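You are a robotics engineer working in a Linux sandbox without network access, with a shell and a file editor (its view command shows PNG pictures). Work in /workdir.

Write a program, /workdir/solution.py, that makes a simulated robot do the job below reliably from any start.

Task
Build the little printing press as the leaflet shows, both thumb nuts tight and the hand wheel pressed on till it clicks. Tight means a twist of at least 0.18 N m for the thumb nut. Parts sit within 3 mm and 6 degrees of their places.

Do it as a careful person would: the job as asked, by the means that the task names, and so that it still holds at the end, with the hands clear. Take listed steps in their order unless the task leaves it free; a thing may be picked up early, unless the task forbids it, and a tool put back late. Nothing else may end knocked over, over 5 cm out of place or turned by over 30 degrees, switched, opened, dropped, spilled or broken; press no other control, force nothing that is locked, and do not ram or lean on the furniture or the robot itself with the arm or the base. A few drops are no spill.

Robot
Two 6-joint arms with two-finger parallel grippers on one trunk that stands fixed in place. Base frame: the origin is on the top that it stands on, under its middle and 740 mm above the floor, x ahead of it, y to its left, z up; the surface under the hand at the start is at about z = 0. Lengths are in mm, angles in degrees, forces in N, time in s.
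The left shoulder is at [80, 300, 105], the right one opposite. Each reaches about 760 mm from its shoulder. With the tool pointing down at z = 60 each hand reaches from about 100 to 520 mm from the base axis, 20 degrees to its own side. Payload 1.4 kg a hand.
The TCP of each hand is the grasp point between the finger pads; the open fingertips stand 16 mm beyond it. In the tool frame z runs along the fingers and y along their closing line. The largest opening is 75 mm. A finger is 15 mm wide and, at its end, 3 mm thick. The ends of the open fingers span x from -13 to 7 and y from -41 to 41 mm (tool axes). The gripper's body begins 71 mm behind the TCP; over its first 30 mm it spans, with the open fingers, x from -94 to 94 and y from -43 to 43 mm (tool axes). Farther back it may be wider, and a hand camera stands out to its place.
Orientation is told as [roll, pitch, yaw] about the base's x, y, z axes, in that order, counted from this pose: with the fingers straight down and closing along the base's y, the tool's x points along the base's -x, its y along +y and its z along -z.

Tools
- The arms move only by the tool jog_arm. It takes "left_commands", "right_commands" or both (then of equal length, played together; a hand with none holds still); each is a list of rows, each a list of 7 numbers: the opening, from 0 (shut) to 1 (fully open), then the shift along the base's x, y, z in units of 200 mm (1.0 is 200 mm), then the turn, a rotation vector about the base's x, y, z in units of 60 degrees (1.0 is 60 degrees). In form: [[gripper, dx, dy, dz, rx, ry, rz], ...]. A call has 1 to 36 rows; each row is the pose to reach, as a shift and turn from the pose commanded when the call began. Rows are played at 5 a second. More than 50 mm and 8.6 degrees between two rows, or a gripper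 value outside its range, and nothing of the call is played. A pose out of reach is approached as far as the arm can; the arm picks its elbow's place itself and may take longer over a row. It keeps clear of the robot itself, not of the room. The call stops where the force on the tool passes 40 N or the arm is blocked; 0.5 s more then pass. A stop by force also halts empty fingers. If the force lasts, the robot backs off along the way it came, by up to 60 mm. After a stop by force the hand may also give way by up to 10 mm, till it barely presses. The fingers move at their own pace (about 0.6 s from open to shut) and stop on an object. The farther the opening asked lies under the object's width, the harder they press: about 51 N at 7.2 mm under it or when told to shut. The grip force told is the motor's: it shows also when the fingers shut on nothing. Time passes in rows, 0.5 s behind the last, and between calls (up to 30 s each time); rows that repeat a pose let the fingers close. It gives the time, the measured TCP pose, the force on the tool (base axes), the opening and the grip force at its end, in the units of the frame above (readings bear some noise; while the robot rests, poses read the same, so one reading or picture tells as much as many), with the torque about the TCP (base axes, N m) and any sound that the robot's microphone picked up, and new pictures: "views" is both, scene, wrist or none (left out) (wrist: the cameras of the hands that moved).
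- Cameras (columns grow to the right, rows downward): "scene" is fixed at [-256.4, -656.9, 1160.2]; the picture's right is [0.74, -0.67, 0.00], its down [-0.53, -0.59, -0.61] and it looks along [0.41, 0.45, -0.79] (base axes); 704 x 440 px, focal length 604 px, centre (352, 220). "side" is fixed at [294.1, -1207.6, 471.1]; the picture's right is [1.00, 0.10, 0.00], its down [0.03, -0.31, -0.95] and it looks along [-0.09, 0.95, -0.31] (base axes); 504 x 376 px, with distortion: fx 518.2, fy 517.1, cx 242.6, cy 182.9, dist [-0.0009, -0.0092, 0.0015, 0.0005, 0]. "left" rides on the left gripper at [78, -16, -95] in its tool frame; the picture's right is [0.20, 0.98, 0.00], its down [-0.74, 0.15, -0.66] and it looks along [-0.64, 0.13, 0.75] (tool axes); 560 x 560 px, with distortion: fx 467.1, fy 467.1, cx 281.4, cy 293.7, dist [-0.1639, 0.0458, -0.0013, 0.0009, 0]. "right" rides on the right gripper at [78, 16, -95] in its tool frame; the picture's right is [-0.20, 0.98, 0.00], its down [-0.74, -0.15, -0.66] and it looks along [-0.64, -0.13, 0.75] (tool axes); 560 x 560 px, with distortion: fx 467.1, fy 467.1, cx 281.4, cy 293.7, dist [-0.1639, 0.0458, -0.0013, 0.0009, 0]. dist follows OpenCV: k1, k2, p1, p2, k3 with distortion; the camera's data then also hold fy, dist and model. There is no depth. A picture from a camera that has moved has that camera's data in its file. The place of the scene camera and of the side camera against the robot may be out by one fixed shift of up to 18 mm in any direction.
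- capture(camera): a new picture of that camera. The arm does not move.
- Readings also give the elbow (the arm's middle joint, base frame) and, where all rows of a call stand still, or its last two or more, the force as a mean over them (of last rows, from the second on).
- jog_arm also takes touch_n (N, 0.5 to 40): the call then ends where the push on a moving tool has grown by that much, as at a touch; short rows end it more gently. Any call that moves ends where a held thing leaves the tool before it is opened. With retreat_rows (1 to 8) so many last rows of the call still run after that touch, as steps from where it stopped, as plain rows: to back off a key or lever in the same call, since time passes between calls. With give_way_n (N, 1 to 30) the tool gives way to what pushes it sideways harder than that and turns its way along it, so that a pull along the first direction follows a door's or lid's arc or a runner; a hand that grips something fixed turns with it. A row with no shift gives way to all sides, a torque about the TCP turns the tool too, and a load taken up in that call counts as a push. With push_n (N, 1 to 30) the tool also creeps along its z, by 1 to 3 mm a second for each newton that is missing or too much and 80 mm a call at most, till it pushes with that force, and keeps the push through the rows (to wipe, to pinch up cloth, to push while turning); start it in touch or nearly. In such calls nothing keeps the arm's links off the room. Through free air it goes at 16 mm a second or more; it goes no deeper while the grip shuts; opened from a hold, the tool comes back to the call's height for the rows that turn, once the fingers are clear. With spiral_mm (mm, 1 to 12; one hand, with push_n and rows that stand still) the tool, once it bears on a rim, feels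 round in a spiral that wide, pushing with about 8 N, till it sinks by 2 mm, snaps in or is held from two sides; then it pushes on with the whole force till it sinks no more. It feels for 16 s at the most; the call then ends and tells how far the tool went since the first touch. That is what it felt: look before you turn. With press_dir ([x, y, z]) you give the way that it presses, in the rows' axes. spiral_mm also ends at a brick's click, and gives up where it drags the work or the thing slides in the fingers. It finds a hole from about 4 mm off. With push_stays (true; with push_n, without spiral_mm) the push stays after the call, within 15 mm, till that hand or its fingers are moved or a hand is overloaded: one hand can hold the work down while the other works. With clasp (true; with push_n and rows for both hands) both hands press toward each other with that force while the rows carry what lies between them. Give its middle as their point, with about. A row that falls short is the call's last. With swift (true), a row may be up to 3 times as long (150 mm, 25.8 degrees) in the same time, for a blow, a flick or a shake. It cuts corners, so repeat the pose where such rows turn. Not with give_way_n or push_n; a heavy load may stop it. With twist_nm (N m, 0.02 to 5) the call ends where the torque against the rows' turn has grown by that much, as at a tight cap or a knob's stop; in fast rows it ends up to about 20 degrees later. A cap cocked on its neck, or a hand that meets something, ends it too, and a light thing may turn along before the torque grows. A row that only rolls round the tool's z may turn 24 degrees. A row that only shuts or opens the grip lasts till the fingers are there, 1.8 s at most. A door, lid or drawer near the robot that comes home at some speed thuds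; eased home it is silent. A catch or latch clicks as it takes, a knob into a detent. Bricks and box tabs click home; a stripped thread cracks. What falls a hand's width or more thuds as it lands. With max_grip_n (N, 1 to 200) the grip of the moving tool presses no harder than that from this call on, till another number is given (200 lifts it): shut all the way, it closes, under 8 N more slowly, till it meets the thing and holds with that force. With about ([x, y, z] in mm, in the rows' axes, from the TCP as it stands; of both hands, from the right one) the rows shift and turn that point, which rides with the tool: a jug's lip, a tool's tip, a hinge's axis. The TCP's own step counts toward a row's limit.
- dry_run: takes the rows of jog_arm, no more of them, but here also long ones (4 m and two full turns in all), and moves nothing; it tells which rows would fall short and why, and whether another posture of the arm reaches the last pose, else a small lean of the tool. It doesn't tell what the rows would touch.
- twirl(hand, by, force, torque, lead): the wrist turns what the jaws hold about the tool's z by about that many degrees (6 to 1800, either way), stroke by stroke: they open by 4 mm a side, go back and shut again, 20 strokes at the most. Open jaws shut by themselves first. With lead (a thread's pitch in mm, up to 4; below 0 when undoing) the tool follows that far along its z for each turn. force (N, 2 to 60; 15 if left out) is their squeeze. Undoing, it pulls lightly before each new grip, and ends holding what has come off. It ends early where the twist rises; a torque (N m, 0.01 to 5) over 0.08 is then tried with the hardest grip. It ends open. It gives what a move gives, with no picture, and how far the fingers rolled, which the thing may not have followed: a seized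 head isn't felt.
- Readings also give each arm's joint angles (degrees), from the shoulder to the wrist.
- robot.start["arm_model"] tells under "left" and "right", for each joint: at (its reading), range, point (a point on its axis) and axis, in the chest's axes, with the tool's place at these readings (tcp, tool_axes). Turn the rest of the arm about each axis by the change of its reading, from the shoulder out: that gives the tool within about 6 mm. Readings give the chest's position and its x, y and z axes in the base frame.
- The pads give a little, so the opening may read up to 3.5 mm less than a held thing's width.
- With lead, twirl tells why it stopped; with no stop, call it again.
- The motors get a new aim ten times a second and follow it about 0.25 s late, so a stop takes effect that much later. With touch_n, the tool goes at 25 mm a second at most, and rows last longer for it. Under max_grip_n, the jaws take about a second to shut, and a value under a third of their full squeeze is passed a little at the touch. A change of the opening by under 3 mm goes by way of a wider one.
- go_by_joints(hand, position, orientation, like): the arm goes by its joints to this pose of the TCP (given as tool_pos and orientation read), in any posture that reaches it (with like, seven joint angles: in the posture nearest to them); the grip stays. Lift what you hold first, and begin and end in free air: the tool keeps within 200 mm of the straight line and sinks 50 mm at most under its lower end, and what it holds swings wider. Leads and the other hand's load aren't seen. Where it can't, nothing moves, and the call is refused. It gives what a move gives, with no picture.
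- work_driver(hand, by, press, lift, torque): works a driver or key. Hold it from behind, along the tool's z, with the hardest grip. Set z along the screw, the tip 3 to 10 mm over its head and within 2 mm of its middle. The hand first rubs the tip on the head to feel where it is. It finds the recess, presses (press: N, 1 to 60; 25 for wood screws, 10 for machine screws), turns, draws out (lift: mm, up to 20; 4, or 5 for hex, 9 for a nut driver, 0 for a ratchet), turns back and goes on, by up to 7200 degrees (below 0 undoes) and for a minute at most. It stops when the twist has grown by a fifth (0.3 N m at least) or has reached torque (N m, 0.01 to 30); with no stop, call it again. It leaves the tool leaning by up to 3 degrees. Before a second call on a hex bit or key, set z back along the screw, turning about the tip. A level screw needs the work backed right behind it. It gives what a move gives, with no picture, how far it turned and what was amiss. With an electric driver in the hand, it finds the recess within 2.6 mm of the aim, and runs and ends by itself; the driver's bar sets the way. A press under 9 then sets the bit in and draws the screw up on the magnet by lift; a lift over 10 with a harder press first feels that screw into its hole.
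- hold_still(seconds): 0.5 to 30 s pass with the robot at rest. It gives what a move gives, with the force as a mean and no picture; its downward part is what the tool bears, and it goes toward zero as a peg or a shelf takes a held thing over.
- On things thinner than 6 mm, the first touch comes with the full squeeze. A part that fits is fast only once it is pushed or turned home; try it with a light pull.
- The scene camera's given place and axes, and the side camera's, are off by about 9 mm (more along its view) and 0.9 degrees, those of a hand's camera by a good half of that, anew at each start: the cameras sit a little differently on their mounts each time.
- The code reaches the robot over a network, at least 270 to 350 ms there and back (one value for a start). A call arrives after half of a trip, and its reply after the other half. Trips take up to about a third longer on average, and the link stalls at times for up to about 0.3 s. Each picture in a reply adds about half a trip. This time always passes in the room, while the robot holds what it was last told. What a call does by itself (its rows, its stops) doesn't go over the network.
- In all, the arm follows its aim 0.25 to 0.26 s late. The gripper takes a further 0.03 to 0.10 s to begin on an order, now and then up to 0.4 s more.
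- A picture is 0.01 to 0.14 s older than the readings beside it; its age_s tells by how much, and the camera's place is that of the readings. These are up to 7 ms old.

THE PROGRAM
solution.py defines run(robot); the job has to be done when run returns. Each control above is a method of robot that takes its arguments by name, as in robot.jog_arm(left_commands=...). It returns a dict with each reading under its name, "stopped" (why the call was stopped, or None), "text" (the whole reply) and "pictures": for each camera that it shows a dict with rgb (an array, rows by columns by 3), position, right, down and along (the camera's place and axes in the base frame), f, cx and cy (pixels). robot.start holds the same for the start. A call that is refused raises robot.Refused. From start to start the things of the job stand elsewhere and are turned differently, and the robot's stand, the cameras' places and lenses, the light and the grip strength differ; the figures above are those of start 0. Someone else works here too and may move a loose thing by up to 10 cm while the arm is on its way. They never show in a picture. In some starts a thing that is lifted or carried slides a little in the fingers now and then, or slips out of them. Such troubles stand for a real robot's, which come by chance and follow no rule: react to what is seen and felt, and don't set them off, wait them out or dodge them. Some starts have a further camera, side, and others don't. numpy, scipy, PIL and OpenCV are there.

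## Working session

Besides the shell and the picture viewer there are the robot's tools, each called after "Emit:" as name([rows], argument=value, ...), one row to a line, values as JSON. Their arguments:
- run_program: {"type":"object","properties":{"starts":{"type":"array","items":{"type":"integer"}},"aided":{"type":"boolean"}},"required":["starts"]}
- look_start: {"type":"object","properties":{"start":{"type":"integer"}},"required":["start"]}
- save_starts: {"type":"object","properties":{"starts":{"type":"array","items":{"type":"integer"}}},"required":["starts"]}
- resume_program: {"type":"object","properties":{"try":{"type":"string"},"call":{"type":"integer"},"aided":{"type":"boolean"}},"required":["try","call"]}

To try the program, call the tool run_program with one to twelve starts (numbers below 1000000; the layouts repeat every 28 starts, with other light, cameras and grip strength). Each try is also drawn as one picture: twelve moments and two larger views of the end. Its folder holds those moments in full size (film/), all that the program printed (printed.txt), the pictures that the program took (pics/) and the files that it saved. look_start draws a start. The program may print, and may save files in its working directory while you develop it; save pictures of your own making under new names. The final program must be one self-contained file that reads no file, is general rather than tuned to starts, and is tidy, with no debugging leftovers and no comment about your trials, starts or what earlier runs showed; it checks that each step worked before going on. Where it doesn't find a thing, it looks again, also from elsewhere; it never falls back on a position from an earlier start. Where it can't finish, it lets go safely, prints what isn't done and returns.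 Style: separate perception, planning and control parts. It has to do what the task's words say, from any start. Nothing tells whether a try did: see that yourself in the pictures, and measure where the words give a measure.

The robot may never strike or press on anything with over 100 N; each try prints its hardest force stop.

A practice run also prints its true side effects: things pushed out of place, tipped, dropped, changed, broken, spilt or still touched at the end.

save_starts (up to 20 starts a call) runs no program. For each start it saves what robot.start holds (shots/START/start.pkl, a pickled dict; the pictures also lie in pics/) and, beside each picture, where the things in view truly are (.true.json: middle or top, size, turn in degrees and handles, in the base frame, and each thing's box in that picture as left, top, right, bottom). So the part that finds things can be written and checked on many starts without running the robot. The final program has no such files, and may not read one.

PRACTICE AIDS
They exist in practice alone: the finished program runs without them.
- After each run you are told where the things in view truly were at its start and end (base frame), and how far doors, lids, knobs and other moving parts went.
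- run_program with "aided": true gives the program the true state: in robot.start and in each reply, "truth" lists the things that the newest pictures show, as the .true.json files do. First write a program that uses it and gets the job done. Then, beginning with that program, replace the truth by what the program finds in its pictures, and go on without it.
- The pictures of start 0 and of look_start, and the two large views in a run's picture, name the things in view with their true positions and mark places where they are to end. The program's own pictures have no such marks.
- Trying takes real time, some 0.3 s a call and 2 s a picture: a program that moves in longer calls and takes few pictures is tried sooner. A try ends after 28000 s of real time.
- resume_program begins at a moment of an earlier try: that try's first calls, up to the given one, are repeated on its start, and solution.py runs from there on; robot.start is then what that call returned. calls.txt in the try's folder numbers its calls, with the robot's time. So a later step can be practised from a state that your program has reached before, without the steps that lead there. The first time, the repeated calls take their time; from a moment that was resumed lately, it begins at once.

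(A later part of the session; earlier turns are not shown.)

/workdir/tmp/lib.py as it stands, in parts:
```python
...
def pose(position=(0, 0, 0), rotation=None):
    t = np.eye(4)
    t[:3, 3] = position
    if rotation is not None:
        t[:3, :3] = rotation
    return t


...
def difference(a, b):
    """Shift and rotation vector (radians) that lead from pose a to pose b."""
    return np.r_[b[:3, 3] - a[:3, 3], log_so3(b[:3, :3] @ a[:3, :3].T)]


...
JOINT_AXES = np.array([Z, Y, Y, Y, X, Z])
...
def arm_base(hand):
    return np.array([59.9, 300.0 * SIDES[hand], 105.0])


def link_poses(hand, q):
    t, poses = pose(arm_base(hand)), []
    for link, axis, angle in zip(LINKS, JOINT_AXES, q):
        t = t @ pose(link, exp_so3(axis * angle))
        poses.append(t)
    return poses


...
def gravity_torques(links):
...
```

```bash
cd /workdir; cat > tmp/g4.py <<'E'
import sys,pickle,time; sys.path.insert(0,'/workdir/tmp')
from lib import *
np.set_printoptions(precision=2,suppress=True,linewidth=220)
ALL=pickle.load(open('tmp/cal.pkl','rb'))
def adj(C,T):  # 6x6: local twist at link C -> displacement of T (world shift, rot)
    R=C[:3,:3]; J=np.zeros((6,6)); J[:3,:3]=R; J[3:,3:]=R*4; J[:3,3:]=np.cross(R.T,T[:3,3]-C[:3,3]).T*np.pi/180; return J
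def feats(h,d):
    q=d['q']; C=link_poses(h,q); T=d['nom']; ta=gravity_torques(C)
    A=[adj(c,T) for c in C]; Jq=np.stack([a[:,3:]@ax for a,ax in zip(A,JOINT_AXES)],1)
    F={'off':(Jq,3),'cam':(adj(T,T),np.r_[[5]*3,[.6]*3]),'base':(adj(pose(arm_base(h)),T),np.r_[10,10,2,.01,.01,.01]),
       'basetilt':(adj(pose(arm_base(h)),T)[:,3:5],1),
       'comp':(Jq*ta,np.array([0,.2,.2,1,2,0])+1e-6),'dir':(Jq*d['sg'],.3),'gl':(Jq*np.tanh(ta/.05),.5),'gain':(Jq*(q-[0,.2,1.5,1.2,0,0]),1),
       'ecc':(np.hstack([Jq*np.sin(q),Jq*np.cos(q)]),1),'ecc2':(np.hstack([Jq*np.sin(2*q),Jq*np.cos(2*q)]),.5),'linkrot':(np.hstack([a[:,3:] for a in A]),.5),'linklen':(np.hstack([a[:,:3] for a in A]),1.5),'err':(Jq*np.degrees(d['err']),1)}
    return F,Jq
def fit(h,D,use):
    A=[];b=[]
    for d in D:
        F,Jq=d.setdefault('F',None) or feats(h,d); d['F']=(F,Jq)
        A.append(np.hstack([F[k][0]*F[k][1] for k in use])); e=difference(d['nom'],d['T']); b.append(np.r_[e[:3],np.degrees(e[3:])*4])
    A=np.array(A); b=np.array(b); n=A.shape[2]; R=[]
    H=np.einsum('nij,nik->njk',A,A)/.25; g=np.einsum('nij,ni->nj',A,b)/.25
    for i in range(len(D)):
        x=np.linalg.solve(H.sum(0)-H[i]+np.eye(n),g.sum(0)-g[i]); R.append(b[i]-A[i]@x)
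    x=np.linalg.solve(H.sum(0)+np.eye(n),g.sum(0)); out={};i=0
    for k in use:
        m=F[k][0].shape[1]; out[k]=x[i:i+m]*F[k][1]; i+=m
    return np.array(R),out
if __name__=='__main__':
  base=['off','cam','base']
  for extra in ([],['basetilt'],['comp'],['dir'],['gl'],['gain'],['ecc'],['ecc2'],['linkrot'],['linklen'],['err'],['comp','gl'],['comp','gl','dir'],['comp','gl','gain'],['comp','gl','ecc'],['comp','gl','basetilt'],['comp','gl','dir','gain','basetilt'],['comp','gl','dir','ecc','linkrot','linklen']):
    R=np.vstack([fit(h,D,base+extra)[0] for (s,h),D in ALL.items()])
    print(extra,np.sqrt((R**2).mean(0))/[1,1,1,4,4,4],np.median(abs(R),0)*1.48/[1,1,1,4,4,4])
  for (s,h),D in ALL.items():
    o=fit(h,D,base+['comp','gl','dir','gain','basetilt'])[1]; print(s,h,' '.join(f'{k}{v}' for k,v in o.items()))
E
python3 tmp/g4.py
```

```text
[] [5.12 6.72 1.95 0.59 0.93 0.27] [0.97 1.28 1.14 0.39 0.19 0.22]
['basetilt'] [5.15 6.73 1.95 0.57 0.95 0.28] [0.95 1.28 1.03 0.26 0.16 0.21]
['comp'] [5.18 6.82 1.9  0.59 0.95 0.28] [0.92 1.29 1.11 0.37 0.19 0.2 ]
['dir'] [5.15 6.73 2.   0.61 0.94 0.3 ] [0.89 1.05 1.19 0.4  0.22 0.16]
['gl'] [5.16 6.72 1.95 0.6  0.92 0.28] [0.98 1.32 1.07 0.38 0.2  0.21]
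['gain'] [5.21 6.84 1.88 0.6  0.93 0.3 ] [1.04 1.4  1.02 0.37 0.21 0.19]
['ecc'] [5.19 6.88 2.13 0.64 0.92 0.39] [0.98 1.39 1.18 0.44 0.22 0.22]
['ecc2'] [5.16 6.91 2.32 0.68 0.93 0.43] [0.97 1.39 1.21 0.44 0.24 0.25]
['linkrot'] [5.21 6.89 2.09 0.68 0.93 0.36] [1.   1.43 1.19 0.46 0.2  0.22]
['linklen'] [5.15 6.91 2.11 0.6  0.94 0.27] [1.04 1.3  1.12 0.4  0.19 0.21]
['err'] [5.16 6.84 2.13 0.6  0.94 0.29] [0.98 1.21 1.2  0.41 0.21 0.19]
['comp', 'gl'] [5.17 6.84 1.95 0.63 0.95 0.28] [0.97 1.31 1.1  0.42 0.22 0.21]
['comp', 'gl', 'dir'] [5.22 6.8  1.97 0.65 0.95 0.34] [0.96 1.06 1.11 0.44 0.25 0.14]
['comp', 'gl', 'gain'] [5.18 6.86 1.96 0.65 0.94 0.37] [1.08 1.43 1.06 0.42 0.26 0.23]
['comp', 'gl', 'ecc'] [5.16 6.91 2.14 0.66 0.94 0.45] [0.95 1.39 1.11 0.43 0.26 0.26]
['comp', 'gl', 'basetilt'] [5.19 6.84 1.96 0.61 0.97 0.29] [1.01 1.23 0.85 0.2  0.15 0.21]
['comp', 'gl', 'dir', 'gain', 'basetilt'] [5.29 6.82 2.06 0.66 0.97 0.43] [0.9  1.14 0.84 0.2  0.18 0.16]
['comp', 'gl', 'dir', 'ecc', 'linkrot', 'linklen'] [5.27 7.19 2.44 0.76 0.98 0.62] [1.01 1.16 1.08 0.55 0.28 0.23]
0 left off[ 0.18  0.67  0.04 -1.46  1.26  2.42] cam[-0.88 -5.27 -0.72 -0.35  0.    0.18] base[ 0.28  2.37 -0.86  0.   -0.    0.  ] comp[ 0.   -0.03  0.07  0.14 -0.07  0.  ] gl[ 0.    0.02  0.   -0.04  0.1   0.03] dir[-0.14 -0.01 -0.02 -0.   -0.03 -0.03] gain[ 0.06  0.4  -0.04 -0.05 -0.29 -0.01] basetilt[ 0.18 -1.01]
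0 right off[-0.49  0.25  0.42  2.78 -0.79  0.93] cam[ 1.41  0.62  5.39 -0.15 -0.13 -0.11] base[19.34  0.99 -0.27  0.   -0.   -0.  ] comp[ 0.   -0.01  0.08  0.48  0.16  0.  ] gl[0.   0.34 0.01 0.05 0.09 0.07] dir[-0.16  0.02  0.04 -0.02 -0.06 -0.04] gain[-0.01  0.45 -0.    0.4  -0.34 -0.01] basetilt[ 0.11 -0.88]
10 left off[ 0.73  0.44 -0.    2.46  1.03 -0.86] cam[-0.16 -1.78  6.43  0.08 -0.05 -0.1 ] base[16.33 -0.75 -2.28 -0.   -0.    0.  ] comp[ 0.   -0.04  0.1   0.11  0.38  0.  ] gl[ 0.    0.01 -0.   -0.07  0.03  0.04] dir[-0.17 -0.01 -0.   -0.01 -0.05 -0.01] gain[ 0.03  0.49 -0.12 -0.02 -0.24 -0.01] basetilt[-0.11 -0.6 ]
10 right off[-1.17  0.73 -3.05  2.72 -1.59 -0.22] cam[ 2.33 -1.42  2.31  0.17  0.18  0.05] base[ -2.06  -7.04 -11.27  -0.    -0.    -0.  ] comp[ 0.    0.   -0.27  0.46  8.32  0.  ] gl[ 0.    0.02 -0.08  0.09 -0.04  1.21] dir[ 0.29 -0.33 -0.24 -0.05 -0.62 -0.35] gain[-0.27 -0.16 -0.66 -1.75  7.44  0.4 ] basetilt[-0.51 -0.8 ]
20 left off[-0.01  1.66 -1.19 -3.38  0.57 -2.32] cam[ 2.09  0.4   0.12  0.45  0.21 -0.03] base[-11.42   2.29  -2.23   0.    -0.    -0.  ] comp[ 0.   -0.12  0.15 -0.23  0.37 -0.  ] gl[ 0.    0.05 -0.03  0.06  0.1  -0.08] dir[-0.11  0.01  0.02  0.04 -0.01  0.  ] gain[ 0.02  1.05  0.09 -0.42  0.11 -0.06] basetilt[ 0.09 -1.06]
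20 right off[ 0.84 -0.91 -0.84  0.39 -0.04  1.11] cam[ -4.38  -0.85 -17.84  -0.18   0.23   0.4 ] base[13.42 -3.54 -1.65 -0.   -0.    0.  ] comp[ 0.    0.09  0.46 -0.3   1.44 -0.  ] gl[ 0.    0.02 -0.02  0.57 -0.03 -0.7 ] dir[-0.04  0.15  0.17  0.06 -0.06  0.08] gain[-0.72 -1.75 -1.23 -0.26  1.98 -0.26] basetilt[-0.25 -0.05]
34 left off[ 1.92  1.88 -1.36  1.    2.34 -1.23] cam[-1.61 -9.53  6.02  1.13 -0.09 -0.07] base[-1.94  1.79 11.78  0.    0.    0.  ] comp[ 0.   -0.35 -0.03  0.14  4.22 -0.  ] gl[ 0.    0.05 -0.04 -0.9  -0.12 -2.48] dir[-0.18 -0.08 -0.16 -0.16  0.16 -0.34] gain[-0.25  5.42  1.67 -0.98 -2.16 -0.71] basetilt[0.24 0.4 ]
34 right off[-1.03  2.7  -2.7  -0.73  0.52  0.34] cam[-3.4  -8.79 14.81  0.26 -0.41 -0.19] base[-14.04  -1.85   8.74  -0.    -0.    -0.  ] comp[ 0.   -0.15  0.17 -0.04  3.14 -0.  ] gl[ 0.    0.07 -0.07 -0.02  0.42 -0.16] dir[-0.1  -0.08 -0.05 -0.08 -0.29  0.11] gain[ 1.23  1.04  0.41 -0.81  3.58 -0.29] basetilt[-0.07 -1.12]
```

```bash
cd /workdir; cat > tmp/g5.py <<'E'
from g4 import *
base=['off','cam','base','basetilt']
for k,D in ALL.items():
    while True:
        R,_=fit(k[1],D,base); n=np.linalg.norm(R,axis=1)
        if n.max()<6: break
        print('drop',k,R[n.argmax()],np.sqrt(np.diag(np.linalg.inv(D[n.argmax()]['info'])))[:3]); D.pop(n.argmax())
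for extra in ([],['comp'],['dir'],['gl'],['gain'],['ecc'],['ecc2'],['linkrot'],['linklen'],['err'],['comp','dir'],['comp','gl','dir'],['comp','dir','gain'],['comp','dir','ecc'],['comp','dir','err'],['comp','dir','linkrot'],['comp','dir','linklen']):
    R=np.vstack([fit(h,D,base+extra)[0] for (s,h),D in ALL.items()])
    print(extra,np.sqrt((R**2).mean(0))/[1,1,1,4,4,4],np.median(abs(R),0)*1.48/[1,1,1,4,4,4])
for (s,h),D in ALL.items():
    R,o=fit(h,D,base+['comp','dir','gl','err']); print(s,h,' '.join(f'{k}{v}' for k,v in o.items()))
    print('   resid in joints',np.std([np.linalg.solve(d['F'][1],r) for d,r in zip(D,R)],0))
print(np.median([np.sqrt(np.diag(np.linalg.inv(d['info'])))*np.r_[1,1,1,57,57,57] for D in ALL.values() for d in D],0))
E
cd /workdir; PYTHONPATH=tmp python3 tmp/g5.py
```

```text
Traceback (most recent call last):
  File "/workdir/tmp/g5.py", line 1, in <module>
    from g4 import *
  File "/workdir/tmp/g4.py", line 2, in <module>
    from lib import *
  File "/workdir/tmp/lib.py", line 11, in <module>
    import cv2
ModuleNotFoundError: No module named 'cv2'
```

```bash
cd /workdir; ls; ls src tmp runs; wc -l src/*
```

```text
build.py
pics
runs
shots
solution.py
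src
start0
tmp
runs:
003_start0
004_start1
005_start6
006_start1
007_start13
008_start1
009_start1
010_start23
011_start0
011_start10
011_start20
011_start34

src:
p00_geometry.py
p10_kinematics.py
p20_camera.py

tmp:
T.pkl
__pycache__
a.png
b.png
base.py
cal.pkl
ex.py
ex2.py
g1.py
g2.py
g3.py
g4.py
g5.py
hand.py
kin.py
leaf.py
leaf0.png
leaf1.png
leaf2.png
lib.py
rect.py
s0.png
scenes0.png
scenes12.png
scenes18.png
scenes24.png
scenes6.png
show.py
tab.py
  109 src/p00_geometry.py
   75 src/p10_kinematics.py
  145 src/p20_camera.py
  329 total
```

```bash
cd /workdir; cat src/p00_geometry.py src/p10_kinematics.py src/p20_camera.py build.py
```

```text
"""Builds the little printing press with a two-armed robot.

The file has three parts. PERCEPTION places each hand camera against the grid of
the work board and fits solid models of the parts to the pictures. PLANNING
chooses grasps, viewpoints and paths. CONTROL moves the arms and carries out the
leaflet's steps, checking each one. Lengths are in mm; poses are 4 x 4 matrices.
"""
import itertools
from dataclasses import dataclass, field

import cv2
import numpy as np
from scipy import ndimage
from scipy.optimize import least_squares
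from scipy.spatial.transform import Rotation

# =============================================================================
# Geometry
# =============================================================================

X, Y, Z = np.eye(3)


def unit(v):
    v = np.asarray(v, float)
    return v / np.maximum(np.linalg.norm(v, axis=-1, keepdims=True), 1e-12)


def exp_so3(v):
    return cv2.Rodrigues(np.asarray(v, float))[0]


def log_so3(r):
    return Rotation.from_matrix(r).as_rotvec()


def nearest_rotation(m):
    u, _, vt = np.linalg.svd(m)
    return u @ vt


def pose(position=(0, 0, 0), rotation=None):
    t = np.eye(4)
    t[:3, 3] = position
    if rotation is not None:
        t[:3, :3] = rotation
    return t


def shift(x=0.0, y=0.0, z=0.0):
    return pose((x, y, z))


def turn(axis, degrees):
    return pose(rotation=exp_so3(unit(axis) * np.radians(degrees)))


def twist(v):
    """The pose made of a shift v[:3] and a rotation vector v[3:] (radians)."""
    return pose(v[:3], exp_so3(v[3:]))


def inverse(t):
    return pose(-t[:3, :3].T @ t[:3, 3], t[:3, :3].T)


def apply(t, points):
    return np.asarray(points, float) @ t[:3, :3].T + t[:3, 3]


def difference(a, b):
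    """Shift and rotation vector (radians) that lead from pose a to pose b."""
    return np.r_[b[:3, 3] - a[:3, 3], log_so3(b[:3, :3] @ a[:3, :3].T)]


def displaced(t, d):
    """Pose t shifted by d[:3] and turned about its own origin by d[3:]."""
    return pose(t[:3, 3] + d[:3], exp_so3(d[3:]) @ t[:3, :3])


def gap(a, b):
    """Distance (mm) and angle (degrees) between two poses."""
    d = difference(a, b)
    return float(np.linalg.norm(d[:3])), float(np.degrees(np.linalg.norm(d[3:])))


def between(a, b, u):
    return displaced(a, difference(a, b) * u)


def angle_between(a, b):
    return float(np.degrees(np.arccos(np.clip(unit(a) @ unit(b), -1, 1))))


def swing(a, b):
    """The smallest rotation that takes direction a to direction b."""
    a, b = unit(a), unit(b)
    axis = np.cross(a, b)
    if np.linalg.norm(axis) < 1e-9:
        return np.eye(3) if a @ b > 0 else exp_so3(np.pi * unit(np.cross(a, X if abs(a[0]) < 0.9 else Y)))
    return exp_so3(unit(axis) * np.arccos(np.clip(a @ b, -1, 1)))


def heading(t):
    return float(np.degrees(np.arctan2(t[1, 0], t[0, 0])))


def wrap(angle, period=360.0):
    return (angle + period / 2) % period - period / 2
# =============================================================================
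# Kinematics
# =============================================================================

SIDES = {"left": 1, "right": -1}
LINKS = np.array([[0, 0, 0], [20, 0, 0], [0, 0, 264], [-60, 0, 245], [0, 0, 74], [0, 0, 0]], float)
JOINT_AXES = np.array([Z, Y, Y, Y, X, Z])
JOINT_LIMITS = np.radians([[-140, -88, 2, -88, -88, -118], [140, 118, 175, 88, 88, 118]])
TCP_OFFSET = np.array([44.0, 0.0, 166.3])
LINK_MASSES = [(1, 1.5, (0, 0, 130)), (2, 1.0, (-54, 0, 122)), (3, 0.5, (0, 0, 55)), (4, 0.4, (0, 0, 35)),
               (5, 0.8, (10, 0, 75))]
TOOL_DOWN = np.diag([-1.0, 1.0, -1.0])
MAX_OPENING = 75.0


def arm_base(hand):
    return np.array([59.9, 300.0 * SIDES[hand], 105.0])


def link_poses(hand, q):
    t, poses = pose(arm_base(hand)), []
    for link, axis, angle in zip(LINKS, JOINT_AXES, q):
        t = t @ pose(link, exp_so3(axis * angle))
        poses.append(t)
    return poses


def forward(hand, q):
    return link_poses(hand, q)[-1] @ pose(TCP_OFFSET)


def backward(hand, tool):
    """Joint angles (elbow up) for one tool pose or many; NaN where the arm is too short."""
    r = tool[..., :3, :3]
    wrist = tool[..., :3, 3] - r @ TCP_OFFSET - arm_base(hand)
    swivel = np.arctan2(wrist[..., 1], wrist[..., 0])
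    c, s = np.cos(swivel)[..., None], np.sin(swivel)[..., None]
    ahead, aside = c * r[..., 0, :] + s * r[..., 1, :], c * r[..., 1, :] - s * r[..., 0, :]
    pitch = (np.arctan2(ahead[..., 2], r[..., 2, 2]) + 0.5) % (2 * np.pi) - 0.5
    out = np.hypot(wrist[..., 0], wrist[..., 1]) - LINKS[1, 0] - LINKS[4, 2] * np.sin(pitch)
    up = wrist[..., 2] - LINKS[4, 2] * np.cos(pitch)
    upper, lower = LINKS[2, 2], np.linalg.norm(LINKS[3])
    cosine = (out ** 2 + up ** 2 - upper ** 2 - lower ** 2) / (2 * upper * lower)
    bend = np.arccos(np.where(np.abs(cosine) < 1, cosine, np.nan))
    shoulder = np.arctan2(out, up) - np.arctan2(lower * np.sin(bend), upper + lower * np.cos(bend))
    elbow = bend + np.arctan2(-LINKS[3, 0], LINKS[3, 2])
    return np.stack([swivel, shoulder, elbow, pitch - shoulder - elbow,
                     -np.arcsin(np.clip(aside[..., 2], -1, 1)), np.arctan2(aside[..., 0], aside[..., 1])], -1)


def joint_margin(q):
    """Degrees left to the nearest joint limit; a nearly straight elbow counts as one."""
    margin = np.degrees(np.minimum(q - JOINT_LIMITS[0], JOINT_LIMITS[1] - q))
    margin[..., 2] = np.minimum(margin[..., 2], (np.degrees(q[..., 2]) - 22) / 2)
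    return np.nan_to_num(margin.min(-1), nan=-99.0)


def gravity_torques(links):
    torques = np.zeros(6)
    for link, mass, centre in LINK_MASSES:
        point = apply(links[link], centre)
        for j in range(1, link + 1):
            lever, axis = (point - links[j][:3, 3]) / 1000, links[j][:3, :3] @ JOINT_AXES[j]
            torques[j] += 9.81 * mass * (lever[0] * axis[1] - lever[1] * axis[0])
    return torques


def read_pose(reply, hand):
    turned = Rotation.from_euler("xyz", reply[hand + "_orientation"], degrees=True).as_matrix()
    return pose(reply[hand + "_tool_pos"], turned @ TOOL_DOWN)


def camera_mount(start, hand):
    """The nominal pose of a hand's camera in its tool frame."""
    return inverse(read_pose(start, hand)) @ Picture(start["pictures"][hand]).pose
# =============================================================================
# PERCEPTION: pictures and the grid of the work board
# =============================================================================

GRID_PITCH = 50.0
BOARD_TOP = 6.0


class Picture:
    """One picture, its lens and the camera's pose (right, down, along) in the world."""

    def __init__(self, data):
        self.rgb = np.ascontiguousarray(data["rgb"])
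        self.height, self.width = self.rgb.shape[:2]
        self.focal = np.array([data["f"], data.get("fy", data["f"])], float)
        self.centre = np.array([data["cx"], data["cy"]], float) - 0.5
        self.dist = np.array(data.get("dist", np.zeros(5)), float)
        axes = np.array([data["right"], data["down"], data["along"]], float).T
        self.pose = pose(data["position"], nearest_rotation(axes))
        self.blocked = np.zeros((self.height, self.width), bool)
        self.log = cv2.GaussianBlur(np.log(self.rgb.astype(np.float32) + 10), (0, 0), 0.7)

    def pixels(self, points):
        """Pixels of points given in the camera's frame; far outside for those not in view."""
        z = np.maximum(points[..., 2], 1e-3)
        x, y = points[..., 0] / z, points[..., 1] / z
        k1, k2, p1, p2, k3 = self.dist
        r2 = np.minimum(x * x + y * y, 4.0)
        s = 1 + r2 * (k1 + r2 * (k2 + r2 * k3))
        u = x * s + 2 * p1 * x * y + p2 * (r2 + 2 * x * x)
        v = y * s + p1 * (r2 + 2 * y * y) + 2 * p2 * x * y
        return np.clip(np.stack([u, v], -1) * self.focal + self.centre, -5000, 5000)

    def project(self, points):
        return self.pixels(apply(inverse(self.pose), points))

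    def rays(self, pixels):
        """Rays in the camera's frame, with z = 1."""
        k = np.array([[self.focal[0], 0, self.centre[0]], [0, self.focal[1], self.centre[1]], [0, 0, 1]])
        flat = np.asarray(pixels, float).reshape(-1, 1, 2)
        xy = cv2.undistortPointsIter(flat, k, self.dist, None, None, (cv2.TERM_CRITERIA_COUNT, 12, 0))
        return np.c_[xy.reshape(-1, 2), np.ones(len(flat))]

    def on_level(self, pixels, z):
        """Where the rays through these pixels meet the level plane at height z."""
        d = self.rays(pixels) @ self.pose[:3, :3].T
        return self.pose[:3, 3] + d * ((z - self.pose[2, 3]) / np.minimum(d[:, 2], -1e-3))[:, None]

    def sees(self, pixels, margin=3):
        u, v = pixels[..., 0], pixels[..., 1]
        inside = (u >= margin) & (v >= margin) & (u <= self.width - 1 - margin) & (v <= self.height - 1 - margin)
        return inside & ~self.blocked[np.clip(v.round().astype(int), 0, self.height - 1),
                                      np.clip(u.round().astype(int), 0, self.width - 1)]


def sample(image, pixels):
    """Bilinear values of an image at an array of pixels."""
    flat = pixels.reshape(-1, 2).astype(np.float32)
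    rows = len(flat) // 1000 + 1
    grid = np.zeros((rows * 1000, 2), np.float32)
    grid[:len(flat)] = flat
    out = cv2.remap(image, grid.reshape(rows, 1000, 2), None, cv2.INTER_LINEAR, borderMode=cv2.BORDER_REPLICATE)
    return out.reshape((rows * 1000,) + image.shape[2:])[:len(flat)].reshape(pixels.shape[:-1] + image.shape[2:])


def grid_line_points(picture):
    """Middles of thin, slightly bright lines on an even ground: rays, and normals of their sight planes."""
    grey = cv2.GaussianBlur(picture.log.mean(2), (0, 0), 0.9)
    gy, gx = np.gradient(grey)
    gxy, gxx = np.gradient(gx)
    gyy = np.gradient(gy, axis=0)
    a, b, c = (cv2.GaussianBlur(g, (0, 0), 0.8) for g in (gxx, gxy, gyy))
    strength = np.hypot((a - c) / 2, b) - (a + c) / 2
    floor = max(3.5 * np.median(np.abs(a - c)), 0.0012)
    across = 0.5 * np.arctan2(-2 * cv2.GaussianBlur(b, (0, 0), 2.0), cv2.GaussianBlur(c - a, (0, 0), 2.0))
    nx, ny = np.cos(across), np.sin(across)
    step = (gx * nx + gy * ny) / np.maximum(-(gxx * nx * nx + 2 * gxy * nx * ny + gyy * ny * ny), 1e-5)
    v, u = np.nonzero((strength > floor) & (np.abs(step) < 0.6) & ~picture.blocked)
    if len(u) < 50:
        return np.zeros((0, 3)), np.zeros((0, 3))
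    normal = np.c_[nx[v, u], ny[v, u]]
    points = np.c_[u, v] + normal * step[v, u, None]
    middle, one, other = (sample(picture.log, points + normal * d) for d in (0, 5, -5))
    rise = (middle - (one + other) / 2).mean(1)
    even = np.abs(one - other).max(1) < 0.03 + 0.5 * rise
    plain = np.ptp(one, axis=1) < 0.5
    keep = even & plain & (rise > 0.015) & (rise < 0.45) & picture.sees(points, 6)
    mask = np.zeros(grey.shape, np.uint8)
    mask[v[keep], u[keep]] = 1
    _, labels, stats, _ = cv2.connectedComponentsWithStats(cv2.dilate(mask, np.ones((2, 2), np.uint8)))
    keep &= stats[labels[v, u], 2:4].max(1) >= 12
    if keep.sum() < 50:
        return np.zeros((0, 3)), np.zeros((0, 3))
    points, along = points[keep], normal[keep] @ [[0, 1], [-1, 0]]
    rays = picture.rays(points)
    return rays, unit(np.cross(rays, picture.rays(points + along)))


def locate_on_grid(lines, guess, rough):
    """The camera's pose over the grid (whose lines lie at whole pitches, at z = 0), or None.

    Returns the pose and the 6 x 6 information of its shift and turn.
    """
    rays, planes = lines
    if len(rays) < 150:
        return None
    t = guess.copy()
    for width in (0.16, 0.1, 0.06, 0.04, 0.03, 0.03) if rough else ():
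        n = planes @ t[:3, :3].T
        axis = np.eye(3)[np.argmin(np.abs(n[:, :2]), 1)]
        miss = (n * axis).sum(1)
        w = np.exp(-(miss / width) ** 2) * ((rays @ t[2, :3]) < -0.35)
        j = np.cross(n, axis)
        t[:3, :3] = exp_so3(np.linalg.solve((j.T * w) @ j + 0.3 * np.eye(3), -(j.T * w) @ miss)) @ t[:3, :3]
    n = planes @ t[:3, :3].T
    d = rays @ t[:3, :3].T
    keep = (np.abs(n[:, :2]).min(1) < 0.11) & (unit(d)[:, 2] < -0.33)
    if keep.sum() < 150:
        return None
    rays, d, across = rays[keep], d[keep], 1 - np.argmin(np.abs(n[keep, :2]), 1)
    index = np.arange(len(rays))
    if rough:
        heights = t[2, 3] + np.arange(-30, 30.1, 1.0)
        waves = np.exp(2j * np.pi / GRID_PITCH * heights[:, None] * (-d[index, across] / d[:, 2]))
        sums = np.stack([waves[:, across == k].sum(1) for k in (0, 1)], 1)
        best = np.argmax(np.abs(sums).sum(1) * (1 - 0.15 * ((heights - t[2, 3]) / 30) ** 2))
        t[2, 3] = heights[best]
        t[:2, 3] += wrap(-np.angle(sums[best]) * GRID_PITCH / (2 * np.pi) - t[:2, 3], GRID_PITCH)
    for width in (16, 10, 6, 4, 2.5, 1.5, 1.0, 0.8, 0.8):
        d = rays @ t[:3, :3].T
        depth = -t[2, 3] / np.minimum(d[:, 2], -1e-3)
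        miss = wrap(t[across, 3] + depth * d[index, across], GRID_PITCH)
        slope = np.eye(3)[across] - np.outer(d[index, across] / d[:, 2], Z)
        per_pixel = depth * np.linalg.norm(slope @ t[:3, :2], axis=1) / 467
        j = np.c_[slope, np.cross(d * depth[:, None], slope)] / per_pixel[:, None]
        miss = miss / per_pixel
        w = 1 / (1 + (miss / width) ** 2) ** 2
        info = (j.T * w) @ j
        t = displaced(t, np.linalg.solve(info + np.diag([0.05] * 3 + [2000] * 3), -(j.T * w) @ miss))
    good = np.abs(miss) < 0.8
    cell = np.round((t[across, 3] + depth * d[index, across]) / GRID_PITCH)
    counts = [(np.unique(cell[good & (across == k)], return_counts=True)[1] >= 25).sum() for k in (0, 1)]
    if min(counts) < 2 or sum(counts) < 5 or good.sum() < 200 or good.mean() < 0.3:
        return None
    return t, info * min(1.0, 300 / good.sum())
import glob,sys
parts=[open(f).read().strip('\n') for f in sorted(glob.glob('/workdir/src/p*.py'))]
txt='\n\n\n'.join(parts)+'\n'
open('/workdir/tmp/lib.py','w').write(txt)
if len(sys.argv)>1: open('/workdir/solution.py','w').write(txt)
```

```bash
cd /workdir; cat tmp/ex2.py tmp/show.py tmp/g5.py; cat solution.py
```

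```text
import sys,pickle; sys.path.insert(0,'/workdir/tmp')
from lib import *
class D:
    def __init__(s,robot):
        s.r=robot; s.last=robot.start; s.log=[('start',robot.start,None)]
        s.cmd={h:read_pose(s.last,h) for h in SIDES}; s.g={h:1. for h in SIDES}
    def goq(s,tag,Q,hold=1,**kw):
        q0={h:backward(h,s.cmd[h]) for h in Q}; n=1
        while True:
            P={h:[forward(h,q0[h]+(Q[h]-q0[h])*i/n) for i in range(n+1)] for h in Q}
            if all(gap(a,b)[0]<40 and gap(a,b)[1]<8 for h in Q for a,b in zip(P[h],P[h][1:])): break
            n+=1
        rows={h+'_commands':[[s.g[h]]+(difference(s.cmd[h],T)/np.r_[[200]*3,[np.pi/3]*3]).tolist() for T in P[h][1:]+[P[h][-1]]*hold] for h in Q}
        r=s.r.jog_arm(**rows,**kw); s.last=r
        for h in Q: s.cmd[h]=P[h][-1]
        if r['stopped'] or any('reach' in k for k in r):
            print('RESYNC',r['stopped'],[v for k,v in r.items() if 'reach' in k]); s.cmd={h:read_pose(r,h) for h in SIDES}
        s.log.append((tag,r,{h:np.array(Q[h]) for h in Q})); return r
    def save(s): pickle.dump(s.log,open('log.pkl','wb'))
import pickle,cv2,numpy as np,sys
def proj(pic,P):
    P=np.atleast_2d(P)-pic['position']; z=P@pic['along']; x=P@pic['right']/z; y=P@pic['down']/z
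    if 'dist' in pic:
        k1,k2,p1,p2,k3=pic['dist']; r=x*x+y*y; s=1+k1*r+k2*r*r+k3*r**3
        x,y=x*s+2*p1*x*y+p2*(r+2*x*x),y*s+p1*(r+2*y*y)+2*p2*x*y
    return np.stack([pic['f']*x+pic['cx'],pic.get('fy',pic['f'])*y+pic['cy']],1)
def bright(im,g=0.6): return (255*(im/255.)**g).astype(np.uint8)
def crop(pic,T,half,size,flip=True):
    u,v=proj(pic,T)[0]; s=size/2/half
    M=np.array([[s,0,size/2-s*u],[0,s,size/2-s*v]])
    im=cv2.warpAffine(bright(pic['rgb']),M,(size,size),flags=cv2.INTER_CUBIC)
    return im[::-1,::-1].copy() if flip else im
def sheet(ims,cols,fn):
    ims=list(ims)
    while len(ims)%cols: ims.append(np.zeros_like(ims[0]))
    cv2.imwrite(fn,np.vstack([np.hstack(ims[i:i+cols]) for i in range(0,len(ims),cols)])[:,:,::-1])
from g4 import *
base=['off','cam','base','basetilt']
for k,D in ALL.items():
    while True:
        R,_=fit(k[1],D,base); n=np.linalg.norm(R,axis=1)
        if n.max()<6: break
        print('drop',k,R[n.argmax()],np.sqrt(np.diag(np.linalg.inv(D[n.argmax()]['info'])))[:3]); D.pop(n.argmax())
for extra in ([],['comp'],['dir'],['gl'],['gain'],['ecc'],['ecc2'],['linkrot'],['linklen'],['err'],['comp','dir'],['comp','gl','dir'],['comp','dir','gain'],['comp','dir','ecc'],['comp','dir','err'],['comp','dir','linkrot'],['comp','dir','linklen']):
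    R=np.vstack([fit(h,D,base+extra)[0] for (s,h),D in ALL.items()])
    print(extra,np.sqrt((R**2).mean(0))/[1,1,1,4,4,4],np.median(abs(R),0)*1.48/[1,1,1,4,4,4])
for (s,h),D in ALL.items():
    R,o=fit(h,D,base+['comp','dir','gl','err']); print(s,h,' '.join(f'{k}{v}' for k,v in o.items()))
    print('   resid in joints',np.std([np.linalg.solve(d['F'][1],r) for d,r in zip(D,R)],0))
print(np.median([np.sqrt(np.diag(np.linalg.inv(d['info'])))*np.r_[1,1,1,57,57,57] for D in ALL.values() for d in D],0))
import sys; sys.path.insert(0,'/workdir/tmp')
from ex2 import *
def run(robot):
    a=D(robot); rng=np.random.default_rng(1)
    a.goq('up',{h:np.radians([0,-5,85,72,0,0]) for h in SIDES})
    tr={t['name']:np.array(t['centre']) for t in robot.start['truth']}
    F=tr['press frame']; bd=tr['grey work board']
    def rand(h):
        s=SIDES[h]
        while True:
            p=np.array([rng.uniform(220,bd[0]+20),rng.uniform(bd[1]-400,bd[1]+400),rng.uniform(190,260)])
            if p[1]*s<130: continue
            R=exp_so3(np.r_[rng.normal(0,.3,2),0])@exp_so3(Z*rng.uniform(-2.5,2.5))@TOOL_DOWN
            T=pose(p,R); q=backward(h,T)
            c=apply(T,[78,0,-95]); al=R@[-.64,0,.75]
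            if joint_margin(q)>4 and al[2]<-.5 and np.hypot(c[0]-70,c[1]-300*s)>130 and c[0]<bd[0]+70 and c[2]>200: return q
    for i in range(24):
        a.goq('cal',{h:rand(h) for h in SIDES},views='wrist')
    q0={h:backward(h,pose([300,300*s,170],exp_so3(-Y*.25)@TOOL_DOWN)) for h,s in SIDES.items()}
    for g in (1,.6,.3,0):
        a.g={h:g for h in SIDES}; a.goq('fing',q0,hold=4,views='wrist')
    for v in list(np.arange(0,1.21,.15))+list(np.arange(1.05,-1.21,-.15))+list(np.arange(-1.05,.61,.15)):
        a.goq('hyst',{h:q0[h]+np.radians(v) for h in SIDES},hold=0)
    a.save()
```

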